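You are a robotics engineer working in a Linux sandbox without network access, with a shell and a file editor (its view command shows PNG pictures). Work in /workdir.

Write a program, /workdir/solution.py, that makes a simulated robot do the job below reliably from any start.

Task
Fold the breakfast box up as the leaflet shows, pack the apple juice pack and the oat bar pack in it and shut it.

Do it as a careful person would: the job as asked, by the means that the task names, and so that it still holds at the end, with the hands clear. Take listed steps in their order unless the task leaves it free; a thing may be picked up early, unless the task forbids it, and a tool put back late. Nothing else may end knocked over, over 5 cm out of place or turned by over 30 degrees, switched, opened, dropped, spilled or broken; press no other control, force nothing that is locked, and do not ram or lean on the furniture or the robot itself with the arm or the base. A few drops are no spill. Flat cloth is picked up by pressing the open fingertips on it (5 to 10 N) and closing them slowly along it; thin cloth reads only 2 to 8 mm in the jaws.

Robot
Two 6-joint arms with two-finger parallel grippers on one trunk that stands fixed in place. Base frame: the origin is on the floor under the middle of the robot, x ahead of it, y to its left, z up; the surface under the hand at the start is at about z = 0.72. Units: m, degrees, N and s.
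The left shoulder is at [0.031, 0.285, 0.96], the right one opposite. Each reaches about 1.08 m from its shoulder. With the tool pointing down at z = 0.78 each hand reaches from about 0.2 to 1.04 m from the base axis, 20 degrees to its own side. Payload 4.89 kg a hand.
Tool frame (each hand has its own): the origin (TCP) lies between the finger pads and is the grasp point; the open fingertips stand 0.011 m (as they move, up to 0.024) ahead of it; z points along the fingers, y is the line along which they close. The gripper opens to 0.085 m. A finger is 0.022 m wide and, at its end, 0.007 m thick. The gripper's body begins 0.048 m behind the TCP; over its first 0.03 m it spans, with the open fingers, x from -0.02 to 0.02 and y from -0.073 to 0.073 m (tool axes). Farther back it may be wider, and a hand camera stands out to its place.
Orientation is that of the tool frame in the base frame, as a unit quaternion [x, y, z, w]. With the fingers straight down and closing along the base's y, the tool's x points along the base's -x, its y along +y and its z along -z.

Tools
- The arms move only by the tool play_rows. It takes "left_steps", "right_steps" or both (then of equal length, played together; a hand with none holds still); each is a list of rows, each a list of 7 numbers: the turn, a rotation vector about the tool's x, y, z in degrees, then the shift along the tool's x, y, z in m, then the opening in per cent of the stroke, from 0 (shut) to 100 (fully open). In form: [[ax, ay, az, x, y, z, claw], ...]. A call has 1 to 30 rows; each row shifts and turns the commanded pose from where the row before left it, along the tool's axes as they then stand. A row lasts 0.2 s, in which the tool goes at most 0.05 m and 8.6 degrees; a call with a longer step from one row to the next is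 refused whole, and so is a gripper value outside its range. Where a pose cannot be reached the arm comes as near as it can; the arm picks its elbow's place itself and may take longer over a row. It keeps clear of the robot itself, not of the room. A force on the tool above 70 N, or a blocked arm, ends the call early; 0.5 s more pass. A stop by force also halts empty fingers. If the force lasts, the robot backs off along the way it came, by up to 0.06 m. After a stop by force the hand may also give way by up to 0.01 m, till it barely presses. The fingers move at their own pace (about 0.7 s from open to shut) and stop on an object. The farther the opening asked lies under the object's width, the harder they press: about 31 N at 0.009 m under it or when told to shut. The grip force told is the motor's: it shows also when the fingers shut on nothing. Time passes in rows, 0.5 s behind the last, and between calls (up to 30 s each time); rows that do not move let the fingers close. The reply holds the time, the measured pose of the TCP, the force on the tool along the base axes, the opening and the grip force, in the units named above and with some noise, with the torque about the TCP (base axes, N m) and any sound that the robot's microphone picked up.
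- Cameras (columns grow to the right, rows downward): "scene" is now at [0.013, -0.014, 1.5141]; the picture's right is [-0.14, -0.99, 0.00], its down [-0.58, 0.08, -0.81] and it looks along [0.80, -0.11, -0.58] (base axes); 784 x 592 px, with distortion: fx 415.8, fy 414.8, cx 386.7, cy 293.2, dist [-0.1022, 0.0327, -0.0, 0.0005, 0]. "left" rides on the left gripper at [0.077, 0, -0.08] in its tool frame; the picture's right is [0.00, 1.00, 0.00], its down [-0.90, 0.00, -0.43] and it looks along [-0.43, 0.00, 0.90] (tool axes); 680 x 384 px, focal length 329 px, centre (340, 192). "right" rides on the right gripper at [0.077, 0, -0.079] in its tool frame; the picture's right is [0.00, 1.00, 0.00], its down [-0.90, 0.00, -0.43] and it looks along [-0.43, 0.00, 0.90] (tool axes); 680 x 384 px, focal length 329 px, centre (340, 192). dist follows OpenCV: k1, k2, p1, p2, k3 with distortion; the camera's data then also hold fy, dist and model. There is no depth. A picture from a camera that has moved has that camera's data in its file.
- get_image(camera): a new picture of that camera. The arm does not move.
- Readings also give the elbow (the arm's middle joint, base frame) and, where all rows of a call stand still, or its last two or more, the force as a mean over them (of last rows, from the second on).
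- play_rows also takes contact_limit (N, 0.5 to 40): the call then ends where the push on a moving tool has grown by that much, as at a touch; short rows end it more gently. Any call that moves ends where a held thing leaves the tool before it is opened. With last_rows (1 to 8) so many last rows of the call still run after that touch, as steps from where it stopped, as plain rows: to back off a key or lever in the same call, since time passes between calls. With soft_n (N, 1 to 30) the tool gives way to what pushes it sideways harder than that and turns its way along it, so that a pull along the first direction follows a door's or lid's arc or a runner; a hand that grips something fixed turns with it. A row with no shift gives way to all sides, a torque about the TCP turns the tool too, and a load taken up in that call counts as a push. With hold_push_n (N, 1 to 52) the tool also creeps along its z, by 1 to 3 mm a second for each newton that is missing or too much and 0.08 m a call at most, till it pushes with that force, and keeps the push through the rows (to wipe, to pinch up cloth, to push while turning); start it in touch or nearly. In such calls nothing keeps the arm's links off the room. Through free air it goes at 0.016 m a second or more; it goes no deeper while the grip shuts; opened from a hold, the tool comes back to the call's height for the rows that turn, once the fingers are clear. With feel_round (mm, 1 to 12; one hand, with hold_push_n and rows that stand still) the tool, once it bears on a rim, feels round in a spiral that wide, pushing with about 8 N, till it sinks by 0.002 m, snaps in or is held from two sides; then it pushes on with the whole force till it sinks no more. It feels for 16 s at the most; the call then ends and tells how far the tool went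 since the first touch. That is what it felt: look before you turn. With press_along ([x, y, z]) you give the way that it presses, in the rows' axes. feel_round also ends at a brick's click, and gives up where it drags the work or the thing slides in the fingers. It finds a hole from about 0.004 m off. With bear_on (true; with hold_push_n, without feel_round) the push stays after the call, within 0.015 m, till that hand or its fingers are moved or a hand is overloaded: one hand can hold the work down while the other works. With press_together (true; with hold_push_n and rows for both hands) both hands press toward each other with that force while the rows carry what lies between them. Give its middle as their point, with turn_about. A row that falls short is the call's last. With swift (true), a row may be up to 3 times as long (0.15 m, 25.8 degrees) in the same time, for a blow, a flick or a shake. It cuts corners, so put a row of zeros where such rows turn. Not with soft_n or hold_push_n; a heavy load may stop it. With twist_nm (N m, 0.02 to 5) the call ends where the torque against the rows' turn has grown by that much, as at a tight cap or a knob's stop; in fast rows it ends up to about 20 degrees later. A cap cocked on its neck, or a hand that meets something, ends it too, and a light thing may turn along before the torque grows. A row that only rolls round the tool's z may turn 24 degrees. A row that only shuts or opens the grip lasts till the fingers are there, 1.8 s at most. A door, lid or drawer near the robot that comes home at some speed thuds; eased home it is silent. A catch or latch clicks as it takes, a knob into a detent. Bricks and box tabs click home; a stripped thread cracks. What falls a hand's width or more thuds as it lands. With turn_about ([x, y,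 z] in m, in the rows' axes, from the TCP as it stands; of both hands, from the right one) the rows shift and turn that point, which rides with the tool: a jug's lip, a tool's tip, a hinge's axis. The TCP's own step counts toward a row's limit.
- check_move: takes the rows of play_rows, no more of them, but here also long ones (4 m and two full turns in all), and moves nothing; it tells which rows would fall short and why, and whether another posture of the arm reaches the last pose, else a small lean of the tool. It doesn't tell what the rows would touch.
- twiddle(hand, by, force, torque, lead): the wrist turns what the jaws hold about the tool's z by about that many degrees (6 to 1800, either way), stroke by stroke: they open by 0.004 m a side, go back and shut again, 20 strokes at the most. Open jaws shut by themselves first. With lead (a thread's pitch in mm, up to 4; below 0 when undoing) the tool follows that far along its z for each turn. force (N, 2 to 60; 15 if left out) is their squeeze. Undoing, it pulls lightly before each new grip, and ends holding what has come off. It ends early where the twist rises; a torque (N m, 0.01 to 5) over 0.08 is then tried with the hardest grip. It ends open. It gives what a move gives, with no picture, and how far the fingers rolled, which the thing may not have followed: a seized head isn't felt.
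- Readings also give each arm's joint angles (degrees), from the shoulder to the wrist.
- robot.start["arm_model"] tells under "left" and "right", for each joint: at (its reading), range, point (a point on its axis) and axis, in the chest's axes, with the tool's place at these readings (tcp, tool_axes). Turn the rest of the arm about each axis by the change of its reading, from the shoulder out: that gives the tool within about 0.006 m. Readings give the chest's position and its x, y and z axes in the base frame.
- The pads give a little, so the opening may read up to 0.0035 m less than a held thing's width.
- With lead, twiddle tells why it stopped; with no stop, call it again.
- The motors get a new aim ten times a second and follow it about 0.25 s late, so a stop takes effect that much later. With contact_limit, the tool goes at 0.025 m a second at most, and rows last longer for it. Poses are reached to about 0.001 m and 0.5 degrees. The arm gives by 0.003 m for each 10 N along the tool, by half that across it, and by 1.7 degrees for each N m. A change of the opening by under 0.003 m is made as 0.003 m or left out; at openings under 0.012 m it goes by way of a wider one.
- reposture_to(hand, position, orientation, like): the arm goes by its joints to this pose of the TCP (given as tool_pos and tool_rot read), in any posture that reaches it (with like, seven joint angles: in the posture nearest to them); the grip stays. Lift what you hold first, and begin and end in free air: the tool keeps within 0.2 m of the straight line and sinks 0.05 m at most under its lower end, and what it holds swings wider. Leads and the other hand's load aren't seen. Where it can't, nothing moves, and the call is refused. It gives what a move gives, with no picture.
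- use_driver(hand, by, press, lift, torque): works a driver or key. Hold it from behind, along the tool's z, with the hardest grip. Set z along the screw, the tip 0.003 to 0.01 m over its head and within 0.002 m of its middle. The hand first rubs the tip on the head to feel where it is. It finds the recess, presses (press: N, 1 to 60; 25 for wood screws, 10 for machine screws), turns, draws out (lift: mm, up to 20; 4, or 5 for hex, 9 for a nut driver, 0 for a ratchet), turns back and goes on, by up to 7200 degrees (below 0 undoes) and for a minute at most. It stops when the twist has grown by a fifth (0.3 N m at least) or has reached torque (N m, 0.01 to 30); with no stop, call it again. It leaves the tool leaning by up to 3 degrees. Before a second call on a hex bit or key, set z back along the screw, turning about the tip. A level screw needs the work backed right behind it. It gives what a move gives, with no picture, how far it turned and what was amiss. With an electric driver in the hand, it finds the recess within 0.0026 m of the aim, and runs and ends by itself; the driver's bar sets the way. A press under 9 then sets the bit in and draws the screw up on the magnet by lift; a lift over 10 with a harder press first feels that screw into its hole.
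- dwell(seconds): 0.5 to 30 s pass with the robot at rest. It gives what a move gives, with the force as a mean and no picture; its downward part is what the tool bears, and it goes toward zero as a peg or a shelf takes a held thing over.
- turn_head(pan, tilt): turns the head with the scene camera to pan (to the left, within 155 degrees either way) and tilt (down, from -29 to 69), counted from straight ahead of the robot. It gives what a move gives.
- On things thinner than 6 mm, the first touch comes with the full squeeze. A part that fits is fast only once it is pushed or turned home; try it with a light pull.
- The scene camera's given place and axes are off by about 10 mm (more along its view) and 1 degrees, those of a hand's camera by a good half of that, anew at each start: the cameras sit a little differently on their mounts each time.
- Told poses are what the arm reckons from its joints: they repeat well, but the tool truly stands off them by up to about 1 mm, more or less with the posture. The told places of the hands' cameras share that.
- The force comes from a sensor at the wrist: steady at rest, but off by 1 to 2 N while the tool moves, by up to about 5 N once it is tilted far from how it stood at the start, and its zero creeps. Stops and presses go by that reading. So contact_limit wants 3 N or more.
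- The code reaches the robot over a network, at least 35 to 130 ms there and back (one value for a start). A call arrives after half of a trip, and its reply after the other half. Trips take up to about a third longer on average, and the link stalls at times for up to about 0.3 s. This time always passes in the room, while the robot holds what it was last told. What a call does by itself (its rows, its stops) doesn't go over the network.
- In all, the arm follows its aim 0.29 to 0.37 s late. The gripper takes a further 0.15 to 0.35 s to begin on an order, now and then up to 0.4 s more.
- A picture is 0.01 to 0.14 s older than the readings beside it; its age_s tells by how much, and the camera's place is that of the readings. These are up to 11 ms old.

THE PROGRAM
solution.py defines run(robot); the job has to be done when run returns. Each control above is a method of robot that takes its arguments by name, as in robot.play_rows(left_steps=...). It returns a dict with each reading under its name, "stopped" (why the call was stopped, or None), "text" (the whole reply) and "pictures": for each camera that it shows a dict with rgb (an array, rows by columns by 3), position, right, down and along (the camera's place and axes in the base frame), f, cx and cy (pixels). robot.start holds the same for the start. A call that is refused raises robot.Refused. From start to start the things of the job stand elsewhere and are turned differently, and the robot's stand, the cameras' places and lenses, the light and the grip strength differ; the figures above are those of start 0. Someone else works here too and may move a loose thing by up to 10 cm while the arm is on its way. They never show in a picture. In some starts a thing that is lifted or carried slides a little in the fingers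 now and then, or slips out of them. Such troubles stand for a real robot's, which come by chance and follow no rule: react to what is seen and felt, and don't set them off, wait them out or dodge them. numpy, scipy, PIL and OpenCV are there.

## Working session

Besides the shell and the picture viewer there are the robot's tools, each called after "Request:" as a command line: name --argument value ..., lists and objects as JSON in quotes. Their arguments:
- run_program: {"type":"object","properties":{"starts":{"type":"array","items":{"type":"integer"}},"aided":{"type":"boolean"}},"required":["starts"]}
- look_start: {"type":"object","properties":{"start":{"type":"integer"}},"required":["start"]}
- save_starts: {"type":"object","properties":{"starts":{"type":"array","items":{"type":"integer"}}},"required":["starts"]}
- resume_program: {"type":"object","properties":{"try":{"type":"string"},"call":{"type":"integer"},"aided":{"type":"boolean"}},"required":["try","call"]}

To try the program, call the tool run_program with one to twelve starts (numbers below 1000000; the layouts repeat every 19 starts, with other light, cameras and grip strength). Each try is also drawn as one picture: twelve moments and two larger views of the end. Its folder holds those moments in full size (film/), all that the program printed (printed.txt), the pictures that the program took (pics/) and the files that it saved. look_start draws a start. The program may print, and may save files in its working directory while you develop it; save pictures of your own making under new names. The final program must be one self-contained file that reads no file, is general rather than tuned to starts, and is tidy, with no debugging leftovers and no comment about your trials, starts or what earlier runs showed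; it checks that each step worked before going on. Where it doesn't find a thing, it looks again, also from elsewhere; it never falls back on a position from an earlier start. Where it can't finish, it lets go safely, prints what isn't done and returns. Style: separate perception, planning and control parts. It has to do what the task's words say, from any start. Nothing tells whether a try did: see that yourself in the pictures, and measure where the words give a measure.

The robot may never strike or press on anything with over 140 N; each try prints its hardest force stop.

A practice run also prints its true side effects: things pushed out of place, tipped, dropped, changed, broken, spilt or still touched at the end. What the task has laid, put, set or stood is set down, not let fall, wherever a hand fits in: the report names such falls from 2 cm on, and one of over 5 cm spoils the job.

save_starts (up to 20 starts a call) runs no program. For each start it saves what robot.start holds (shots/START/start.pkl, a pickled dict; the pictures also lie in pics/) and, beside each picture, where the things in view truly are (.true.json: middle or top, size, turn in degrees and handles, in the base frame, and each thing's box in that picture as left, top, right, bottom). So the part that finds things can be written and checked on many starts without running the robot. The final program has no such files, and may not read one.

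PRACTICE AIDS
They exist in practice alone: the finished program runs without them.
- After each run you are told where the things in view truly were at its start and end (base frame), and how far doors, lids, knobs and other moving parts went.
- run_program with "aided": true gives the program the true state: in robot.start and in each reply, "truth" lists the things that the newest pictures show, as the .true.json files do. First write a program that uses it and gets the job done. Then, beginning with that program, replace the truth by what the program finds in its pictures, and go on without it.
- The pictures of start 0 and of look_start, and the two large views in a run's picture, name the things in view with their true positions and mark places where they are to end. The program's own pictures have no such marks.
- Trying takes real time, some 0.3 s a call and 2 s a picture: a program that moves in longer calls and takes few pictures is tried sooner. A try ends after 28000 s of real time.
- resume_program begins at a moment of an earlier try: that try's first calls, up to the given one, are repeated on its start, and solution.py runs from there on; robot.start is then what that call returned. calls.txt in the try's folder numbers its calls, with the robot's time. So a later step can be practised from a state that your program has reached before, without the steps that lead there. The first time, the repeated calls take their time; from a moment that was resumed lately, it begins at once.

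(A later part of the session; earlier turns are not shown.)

View /workdir/tmp/a.png

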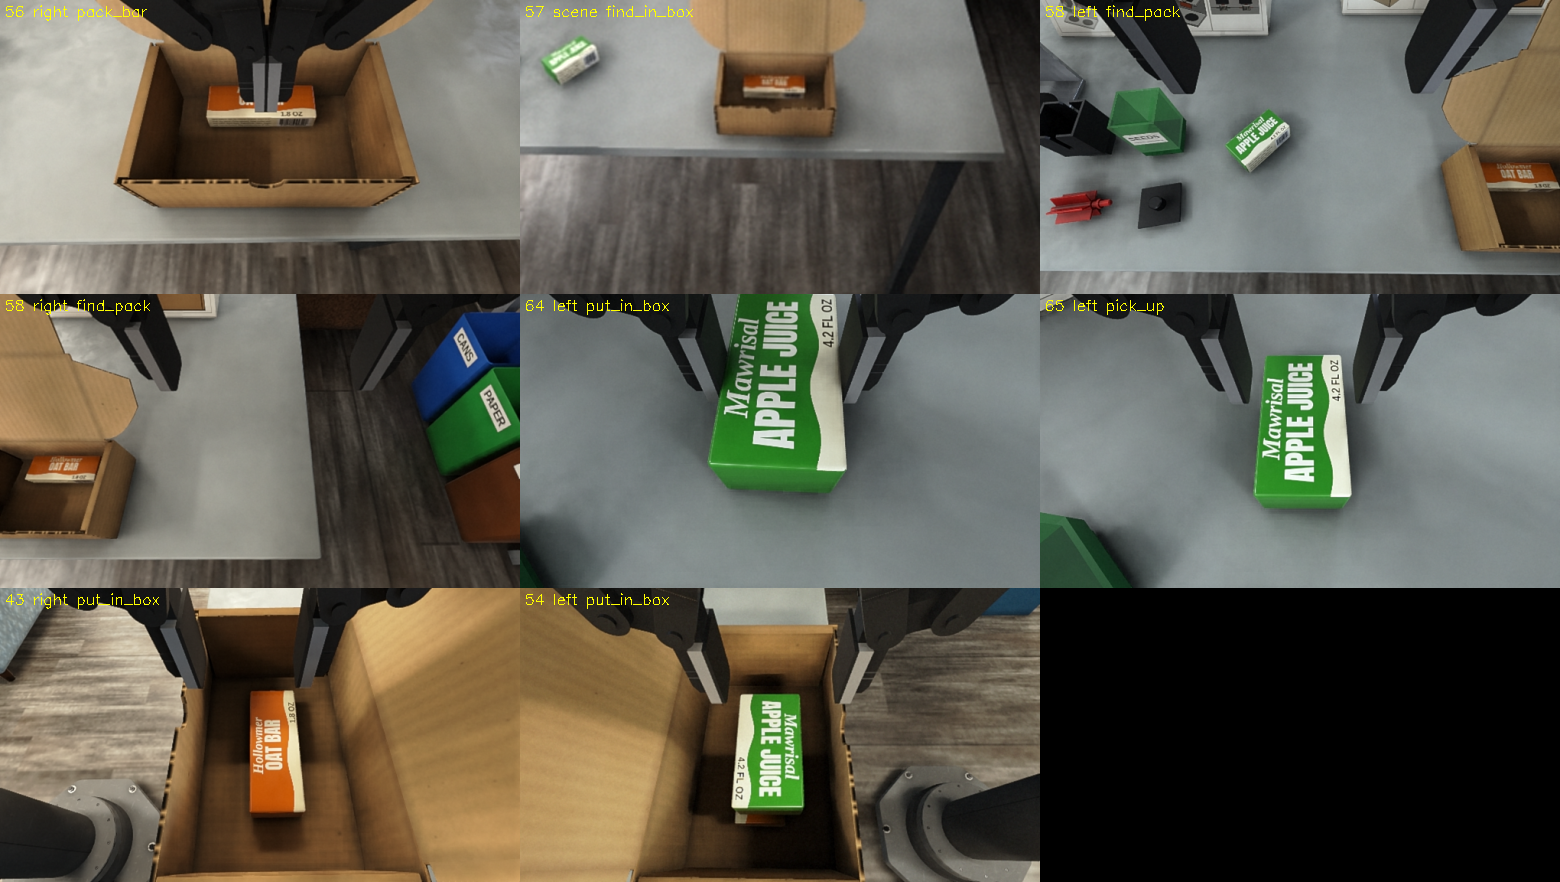

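```bash
cd /workdir; wc -l src/*.py; cat src/5_job.py
```

```text
  207 src/1_geometry.py
  501 src/2_perception.py
  578 src/3_planning.py
  122 src/4_control.py
  532 src/5_job.py
 1940 total


# ======================================================================================
# The job
# ======================================================================================

TRIES = 3               # for each step
SET_TIME = 5            # a crease has to be held this long to take its set
LID_LEAN = -33          # the lid bends back over the hand that folds the back wall
EAR_LEAN = -38          # the ears drag on the table while their wall is raised


class Job:
    """Does the steps in the leaflet's order and looks at the box after each."""

    def __init__(self, robot):
        self.arms = Arms(robot)
        self.eyes = Eyes(robot)
        self.box = None
        self.edge = None
        self.holder = None      # the hand that holds the box down
        self.carried = None     # the grip on a pack that is off the table
        self.bar = None         # how the bar lies in the box

    def steps(self):
        return [('finding the blank', self.survey),
                ('making room for the work', self.make_room),
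                ('folding the back wall', self.fold_back_wall),
                ('folding the front wall', self.fold_front_wall),
                ('folding the right ears', partial(self.fold_ears, 'right')),
                ('folding the left ears', partial(self.fold_ears, 'left')),
                ('folding the left side wall', partial(self.fold_side_wall, 'left')),
                ('folding the right side wall', partial(self.fold_side_wall, 'right')),
                ("sliding the box off the table's edge", self.slide_inward),
                ('packing the oat bar', self.pack_bar),
                ('packing the apple juice', self.pack_juice),
                ('folding the right wing', partial(self.fold_wing, 'right')),
                ('folding the left wing', partial(self.fold_wing, 'left')),
                ('folding the flap', self.fold_flap),
                ('shutting the lid', self.shut_lid)]

    # ---- Checking the steps and getting over mishaps

    def attempt(self, name, step):
        """Does a step; if it fails, the hands draw back and begin it anew."""
        for _ in range(TRIES - 1):
            try:
                return step()
            except Trouble as trouble:
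                print(f'Once more {name}: {trouble}.')
                self.withdraw()
        return step()

    @contextmanager
    def folding(self, expected, least):
        """Ends a fold, even one cut short, with a look at whether its creases stand at their least angles."""
        unsure = least
        try:
            yield
        except Trouble as trouble:
            print(f'A fold was cut short: {trouble}.')
            self.withdraw()
            self.go_both({hand: [standby(side)] for hand, side in SIDE.items()})
            unsure = expected
        self.look(expected, unsure)
        for crease, angle in least.items():
            if self.box.angles[crease] < angle:
                raise Trouble(f'the {crease} stands at {self.box.angles[crease]:.0f} degrees')

    def withdraw(self):
        """Sets down what is carried, draws the fingers out, the holding hand's last, and parks the hands."""
        if self.carried:
            with suppress(Trouble):
                self.lower(self.carried, self.carried.sunk(self.arms.aim[self.carried.hand]))
        for hand in sorted(HANDS, key=lambda hand: hand == self.holder):
            with suppress(Trouble):
                self.arms.relax(hand)
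                self.arms.set_opening(hand, self.arms.measured(hand).opening + 0.012)
                self.arms.move(hand, backed(self.arms.aim[hand], 0.08), step=0.015)
        self.park()

    # ---- Moving and looking in the box's frame

    def go(self, hand, *poses, **options):
        return self.go_both({hand: poses}, **options)

    def go_both(self, paths, **options):
        return self.arms.move_both({hand: [self.box.frame.place(pose) for pose in poses]
                                    for hand, poses in paths.items()}, **options)

    def look(self, folds=None, unsure=()):
        """Finds the box anew, given the folds just made; tells whether it stood where expected."""
        expected = self.box.folded(folds or {})
        found = self.eyes.locate(expected, unsure) or self.eyes.locate(expected, unsure)
        if found is None:
            raise Trouble('the box is not to be seen')
        self.box = expected.at(found.frame).folded({crease: found.angles[crease] for crease in folds or {}})
        distance, swing = expected.frame.offset_to(found.frame)
        return distance < 0.006 and abs(swing) < 3

    def reach(self, paths):
        """Takes hands to poses near the box, and anew if the box has been moved meanwhile."""
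        for _ in range(3):
            self.go_both(paths)
            if self.look():
                return
            paths = {hand: poses[-1:] for hand, poses in paths.items()}
        raise Trouble('the box does not stay in place')

    def park(self):
        self.holder = None
        self.arms.move_both({hand: way_to_park(hand, self.arms.aim[hand]) for hand in HANDS})

    # ---- Holding and sliding the box

    def hold_down(self, hand, hold, force=25):
        self.go(hand, on_floor(*hold, 0.012))
        self.go(hand, on_floor(*hold, 0.0015), step=0.004)
        self.bear_on(hand, force)

    def bear_on(self, hand, force):
        for _ in range(3):
            self.arms.press(hand, force)
            if self.arms.force(hand) > force / 2:
                self.holder = hand
                return
        raise Trouble('the hand finds no hold on the box')

    def let_go(self, height=0.03):
        opening = self.arms.aim[self.holder].opening
        self.arms.rise(self.holder, height, opening + 0.005 if opening else 0.0)
        self.holder = None

    def slide(self, holds, goal):
        """Presses fingertips on the card and takes it along over the table."""
        self.go_both({hand: [on_floor(*hold, 0.015)] for hand, hold in holds.items()})
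        self.go_both({hand: [on_floor(*hold)] for hand, hold in holds.items()}, step=0.004)
        frames = slide_frames(self.box.frame, goal)
        self.arms.move_both({hand: [frame.place(on_floor(*hold)) for frame in frames]
                             for hand, hold in holds.items()})
        self.arms.move_both({hand: [frames[-1].place(on_floor(*hold, 0.04))] for hand, hold in holds.items()})
        self.box = self.box.at(goal)
        self.look()

    def stands_at(self, goal, tolerance, swing_tolerance):
        distance, swing = self.box.frame.offset_to(goal)
        return distance < tolerance and abs(swing) < swing_tolerance

    def drag_blank(self, goal):
        for _ in range(9):
            if self.stands_at(goal, 0.003, 1):
                return
            stage = drag_stage(self.box.frame, goal)
            holds = drag_holds(self.box.frame, stage, self.edge)
            self.go_both({hand: [on_floor(*hold, 0.05)] for hand, hold in holds.items()})
            if self.look():
                self.slide(holds, stage)
        raise Trouble("the blank does not come to the table's edge")

    def shove(self, hand, goal, tolerance=0.004):
        """A hand takes the box over and slides it by its floor to a place."""
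        side = SIDE[hand]
        if self.holder == hand:
            self.let_go()
        else:
            if self.holder:
                self.let_go(0.1)
            self.go(HAND[-side], standby(-side))
            self.reach({hand: [standby(side), on_floor(*middle_hold(side), 0.1)]})
        for _ in range(5):
            if self.stands_at(goal, tolerance, 2.5):
                return
            self.go(hand, on_floor(*middle_hold(side), 0.04))
            self.slide({hand: middle_hold(side)}, goal)
        raise Trouble('the box does not slide to its place')

    def hold_at(self, place, hand, hold):
        self.shove(hand, place)
        self.go(hand, on_floor(*hold, 0.035))
        self.hold_down(hand, hold)
        self.look()

    # ---- Getting ready

    def survey(self):
        """Finds the blank, calibrates the cameras on it and finds the table's edge."""
        self.park()
        self.box = self.eyes.find_blank()
        for poses in zip(*(survey_poses(hand, self.box.frame.origin) for hand in HANDS)):
            self.arms.move_both({hand: [pose] for hand, pose in zip(HANDS, poses)})
            self.box = self.eyes.calibrate(self.box)
        self.edge = self.eyes.find_edge() or self.search(0.4, self.eyes.find_edge, "table's edge")
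        self.park()

    def search(self, x, find, name):
        """Looks for a thing with the hands' cameras, from several places over the table."""
        self.park()
        for poses in search_poses(x):
            self.arms.move_both(poses)
            found = find()
            if found:
                self.park()
                return found
        raise Trouble(f'the {name} is not to be seen')

    def make_room(self):
        """Chooses where to work, and puts a pack aside if it lies where the blank or the hands have to go."""
        packs = [self.find_pack(pack) for pack in (BAR, JUICE)]
        clutter = self.eyes.find_clutter(self.edge, self.box, packs)
        self.edge = best_station(self.edge, clutter)
        area = work_area(self.box.frame, self.edge)
        for lying in packs:
            if clearance(lying, area) < 0.012:
                self.put_aside(lying, area, clutter)

    # ---- Front and back wall

    def fold_back_wall(self):
        self.drag_blank(self.edge.moved(0, ROCKING_DEPTH))
        self.get_under_lid()
        with self.folding({'back wall': 90, 'lid': LID_LEAN, 'left back ear': EAR_LEAN, 'right back ear': EAR_LEAN},
                          {'back wall': 75, 'lid': -60}):
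            self.let_go()
            self.go('left', on_floor(*BACK_WALL_HOLD, 0.025))
            self.hold_down('left', BACK_WALL_HOLD)
            self.look()
            self.go('right', *back_wall_raising(), step=0.03)
            self.overfold(1, back_wall_pose, 162, 163.5)
            self.go('right', *back_wall_leaving())

    def get_under_lid(self):
        """Rocks the blank on the table's edge to get a finger under its far end, and bends that end up."""
        self.go_both({'left': [on_floor(*ROCKING_HOLD, 0.04)], 'right': WAY_TO_FLAP})
        if not self.look():
            raise Trouble('the blank has been moved')
        self.hold_down('left', ROCKING_HOLD, 12)
        self.rock(22, 12)
        self.go('right', UNDER_FLAP)
        self.rock(-22, 25)
        self.go('right', *(under_lid(angle) for angle in (25, 38, 50, 65, 80)), step=0.03)
        self.arms.wait(3)
        self.go('right', *(under_lid(angle) for angle in (65, 50, 35)))
        self.look({'back wall': 38, 'lid': 3}, ['back wall'])
        if self.box.angles['back wall'] < 15:
            raise Trouble('no finger gets under the lid')

    def rock(self, angle, force):
        start = self.edge.take_in(self.arms.aim['left'])
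        poses = [self.edge.place(swung(start, np.zeros(3), rx(angle * step / 6))) for step in range(1, 7)]
        self.arms.move('left', *poses, hold_push_n=force, bear_on=True)

    def overfold(self, end, pose_at, angle, goal):
        """Bends a wall on until the hand, which gives under the load, truly holds it at an angle."""
        for _ in range(6):
            self.go('right', pose_at(angle), step=0.004, settle=1)
            reached = wall_angle_at(end, self.box.frame.take_in(self.arms.measured('right')))
            if reached > goal - 1 or self.arms.force('right') > 40:
                break
            angle += min(goal - reached, 6)
        self.arms.wait(SET_TIME)

    def fold_front_wall(self):
        self.hold_at(front_wall_place(self.edge), 'left', FRONT_WALL_HOLD)
        with self.folding({'front wall': 90, 'left front ear': EAR_LEAN, 'right front ear': EAR_LEAN},
                          {'front wall': 75}):
            self.go('right', *front_wall_raising(), step=0.03)
            self.overfold(-1, front_wall_pose, 160, 158)
            self.go('right', *front_wall_leaving())

    # ---- Ears and side walls

    def fold_ears(self, hand):
        side = SIDE[hand]
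        ears = [f'{hand} front ear', f'{hand} back ear']
        self.hold_at(front_wall_place(self.edge), HAND[-side], middle_hold(-side))
        with self.folding(dict.fromkeys(ears, 88), dict.fromkeys(ears, 60)):
            for end in (-1, 1):
                self.go(hand, *ear_folding(side, end), step=0.03)
                self.arms.wait(SET_TIME)
                self.go(hand, *ear_leaving(side, end))
            self.go(hand, standby(side))

    def fold_side_wall(self, hand):
        side = SIDE[hand]
        parts = [f'{hand} {part}' for part in ('outer wall', 'wall top', 'inner wall')]
        self.hold_at(self.edge.moved(0, FOLDING_DEPTH), HAND[-side], side_wall_hold(-side))
        self.arms.clicks = 0
        with self.folding(dict.fromkeys(parts, 90), {parts[0]: 75}):
            self.right_walls(hand)
            self.get_under_side_wall(hand)
            self.go(hand, *side_wall_lifting(side), step=0.02, settle=2)
            self.go(hand, *(side_wall_raised(side, angle) for angle in (70, 80, 90)), step=0.015)
            self.go(hand, *side_wall_rolling(side), step=0.01, swing=5)
            self.go(hand, *side_wall_closing(side), step=0.002, settle=2)
            self.press_tabs_home(hand)
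            self.arms.rise(hand, 0.1)
            self.go(hand, standby(side))
        if not self.arms.clicks:
            raise Trouble(f'the tabs of the {hand} side wall have not clicked home')
        self.box = self.box.locked([*parts, f'{hand} front ear', f'{hand} back ear'])

    def right_walls(self, hand):
        """Pushes the back and the front wall upright, so that their ears stand on the floor."""
        for end in (1, -1):
            way, upright = wall_righting(SIDE[hand], end)
            self.go(hand, *way)
            self.go(hand, upright, step=0.004, settle=1)
            self.go(hand, way[-1], step=0.006)
            self.go(hand, *way[::-1])

    def get_under_side_wall(self, hand):
        dive = side_wall_dive(SIDE[hand])
        self.go(hand, dive[0])
        self.look()
        self.go(hand, dive[1])
        if not self.go(hand, *dive[2:], step=0.005, contact_limit=10):
            raise Trouble('no finger gets under the side wall')

    def press_tabs_home(self, hand):
        """Pinches the double wall shut and pushes it down until its tabs click into the floor."""
        side = SIDE[hand]
        for first, height, force in ((0.008, 0.0255, 50), (0.0, 0.016, 56), (0.0, 0.016, 60)):
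            for opening in np.arange(first, -0.001, -0.004):
                self.go(hand, side_wall_pinch(side, height, opening), step=0.004, settle=2)
                if self.arms.measured(hand).opening < DOUBLE_WALL + 0.0003:
                    break
            self.arms.push_down(hand, force)
            self.arms.relax(hand)
            self.arms.set_opening(hand, 0.0255)
            if self.arms.clicks:
                return

    def slide_inward(self):
        self.box = self.box.locked(['front wall', 'back wall'])
        self.shove('left', packing_place(self.edge), 0.012)
        self.park()

    # ---- Packs

    def find_pack(self, pack):
        return (self.eyes.find_pack(pack, self.box, ['scene'])
                or self.search(self.edge.x, partial(self.eyes.find_pack, pack, self.box, HANDS), pack.name))

    def holds_pack(self, hand):
        return self.eyes.sees_held(hand) or self.arms.grip_force(hand) > 0.7

    def pick_up(self, lying):
        hand = 'left' if lying.frame.y > self.box.frame.y else 'right'
        for _ in range(4):
            grip = self.straddle(hand, lying)
            if grip and self.squeeze(grip):
                self.eyes.memorise(hand, grip.lying)
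                self.carried = grip
                self.arms.move(hand, grip.pose(0.015, grip.shut), step=0.01)
                self.arms.move(hand, grip.pose(0.04, grip.shut), step=0.02)
                if self.holds_pack(hand):
                    return grip
                self.carried = None
            self.arms.set_opening(hand, Grip(hand, lying).wide)
            self.arms.rise(hand, TABLE_Z + 0.19 - self.arms.aim[hand].position[2])
            seen = self.eyes.find_pack(lying.pack, self.box, [hand])
            if seen is None:
                self.park()
            lying = seen or self.find_pack(lying.pack)
        raise Trouble(f'the {lying.pack.name} cannot be picked up')

    def straddle(self, hand, lying):
        """Lowers the open fingers round a pack, watching that it stays where it is."""
        for height, leeway, options in ((0.16, 0.03, {}), (0.07, 0.015, {}), (0.03, 0.008, {}),
                                        (0, 0.006, dict(step=0.005, contact_limit=5))):
            grip = Grip(hand, lying)
            arrived = self.arms.move(hand, grip.pose(height, grip.wide), **options)
            lying = self.eyes.find_pack(lying.pack, self.box, [hand])
            if not arrived or lying is None or grip.frame.offset_to(lying.frame)[0] > leeway:
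                return None
        return grip

    def squeeze(self, grip):
        """Closes the fingers in light touches, each a little closer, until they bear on the pack.

        The fingers can neither creep nor make a small step, and a deep first touch dents a carton.
        """
        for under in SQUEEZES:
            grip.shut = grip.lying.width - under
            self.arms.set_opening(grip.hand, grip.shut + 0.004)
            self.arms.set_opening(grip.hand, grip.shut)
            if under > LEAST_SQUEEZE and self.arms.grip_force(grip.hand) > grip.lying.pack.grip_force:
                return True
        return self.arms.grip_force(grip.hand) > 0.5

    def set_down(self, grip, frame, point, yaw=0.0, lean=0.0):
        """Lowers the pack to a point of a frame, or until it touches, and draws the fingers out."""
        def over(height):
            return frame.place(grip.carrying(vec(*point) + (0, 0, height), yaw, lean))

        self.arms.move(grip.hand, over(0.015), step=0.03)
        self.lower(grip, over(0.0005))

    def lower(self, grip, pose):
        """After an early touch the hand eases off, so that the opening fingers do not jam."""
        self.carried = None
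        if not self.arms.move(grip.hand, pose, step=0.003, settle=1, contact_limit=6):
            self.arms.rise(grip.hand, 0.002)
        self.arms.set_opening(grip.hand, grip.loose)
        self.arms.rise(grip.hand, 0.03, step=0.01)

    def still_carries(self, grip):
        if not self.holds_pack(grip.hand):
            self.carried = None
        return self.carried is not None

    def put_aside(self, lying, area, clutter):
        grip = self.pick_up(lying)
        place = spare_place(grip.lying.at(grip.frame), self.edge, area, clutter)
        self.arms.move(grip.hand, place.place(grip.carrying((0, 0, 0.03))), step=0.03)
        if self.still_carries(grip):
            self.set_down(grip, place, (0, 0, 0))
        self.park()
        if clearance(self.find_pack(lying.pack), area) < 0.002:
            raise Trouble(f'the {lying.pack.name} is still in the way')

    def put_in_box(self, lying, place):
        """Takes a pack to a place in the box, unless it is in the box already; tells how it lies there."""
        if lies_in(lying, self.box):
            return lying
        grip = self.pick_up(lying)
        hand, yaw = grip.hand, 90 - SIDE[grip.hand] * 90
        self.look()
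        self.reach({hand: way_into_box(grip, self.box, place.lean)})
        if self.still_carries(grip):
            self.go(hand, grip.carrying((*place.point[:2], 0.075), yaw, place.lean))
            self.set_down(grip, self.box.frame, place.point, yaw, place.lean)
            self.go(hand, grip.carrying(OVER_BOX, yaw, place.lean)._replace(opening=grip.loose), step=0.02)
        return self.find_in_box(lying.pack, hand)

    def find_in_box(self, pack, hand):
        """Makes sure, with the hand that is over the box, that a pack lies in it, and parks the hands."""
        lying = self.eyes.find_pack(pack, self.box, [hand])
        self.park()
        lying = lying or self.find_pack(pack)
        if not lies_in(lying, self.box):
            raise Trouble(f'the {pack.name} is not in the box')
        return lying

    def pack_bar(self):
        """The bar is pushed to the back wall, which leaves room for the fingers that bring the juice."""
        self.bar = self.put_in_box(self.find_pack(BAR), BAR_PLACE)
        if front_of(self.bar, self.box) > BEFORE_BAR + PAD_HALF_WIDTH:
            self.reach({'right': [bar_pusher(BEFORE_BAR, 0.13)]})
            self.go('right', bar_pusher(BEFORE_BAR, 0.045), step=0.03)
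            if self.go('right', bar_pusher(BEFORE_BAR, 0.009), step=0.005, contact_limit=6):
                self.go('right', bar_pusher(0.024, 0.009), step=0.004)
                self.go('right', bar_pusher(0.005, 0.012))
            self.arms.rise('right', 0.05)
            self.go('right', bar_pusher(-0.01, 0.11))
            self.look()
            self.bar = self.find_in_box(BAR, 'right')

    def pack_juice(self):
        self.put_in_box(self.find_pack(JUICE), juice_place(self.bar, self.box))

    # ---- Lid

    def lid_lean(self):
        return self.box.angles['back wall'] + self.box.angles['lid'] - 90

    def fold_wing(self, hand):
        """One hand pinches the lid while the other folds the wing."""
        side = SIDE[hand]
        other, lid = HAND[-side], self.lid_lean()
        ready = lid_pinch(-side, lid, 0.038, 0.05)
        self.look()
        self.reach({other: [beside(ready, -side), ready], hand: wing_approach(side, lid)})
        with self.folding({f'{hand} wing': 91, 'lid': lid}, {f'{hand} wing': 75}):
            self.go(other, lid_pinch(-side, lid, 0.038), step=0.015)
            self.arms.set_opening(other, 0.0)
            self.go(hand, *wing_folding(side, lid), step=0.03)
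            self.arms.wait(SET_TIME)
            self.go(hand, *wing_leaving(side, lid))
            self.arms.set_opening(other, 0.038)
            self.go(other, ready, beside(ready, -side))

    def hold_rim(self, way):
        """The left hand holds the box by a side wall's rim; the right hand goes its way meanwhile."""
        self.reach({'left': [on_rim(-1, 0.1), on_rim(-1, 0.03)], 'right': way})
        self.go('left', on_rim(-1, 0.015))
        self.go('left', on_rim(-1, 0.002), step=0.004)
        self.bear_on('left', 15)
        self.look()

    def fold_flap(self):
        lid, flap, rest = self.lid_lean(), self.box.angles['flap'], SET_SHARE * FLAP_FOLD
        ready = flap_pinch(lid, flap, 0.038, 0.06)
        self.hold_rim([beside(ready, 1), ready])
        with self.folding({'flap': rest}, {'flap': 35}):
            self.go('right', flap_pinch(lid, flap, 0.038), step=0.02)
            self.arms.set_opening('right', 0.0)
            self.go('right', *(flap_pinch(lid, angle, 0.0) for angle in np.linspace(flap, FLAP_FOLD, 14)[1:]))
            self.arms.wait(SET_TIME)
            self.go('right', *(flap_pinch(lid, angle, 0.0) for angle in np.linspace(FLAP_FOLD, rest, 7)[1:]))
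            self.arms.set_opening('right', 0.038)
            self.go('right', flap_pinch(lid, rest, 0.038, 0.06))

    def shut_lid(self):
        lid = self.lid_lean()
        if not self.holder:
            self.hold_rim([standby(1)])
        with self.folding({'lid': 90, 'flap': 90}, {'lid': 80}):
            self.go('right', *lid_approach(lid), step=0.03)
            self.go('right', *lid_lowering(lid), step=0.012, swing=5)
            self.go('right', *flap_tucking(lid), step=0.012, swing=5)
            self.go('right', *lid_pressing(), step=0.012, swing=5)
            self.arms.wait(8)
            self.arms.rise('right', 0.06, step=0.01)
            self.let_go()
            self.park()
            self.arms.wait(3)


def run(robot):
    job = Job(robot)
    steps = job.steps()
    for number, (name, step) in enumerate(steps):
        try:
            job.attempt(name, step)
        except (Trouble, robot.Refused) as trouble:
            print(f'Gave up {name}: {trouble}.')
            print('Not done:', ', '.join(name for name, _ in steps[number:]) + '.')
            with suppress(Trouble, robot.Refused):
                job.withdraw()
            return
    print('The box is folded, packed and shut.')
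```

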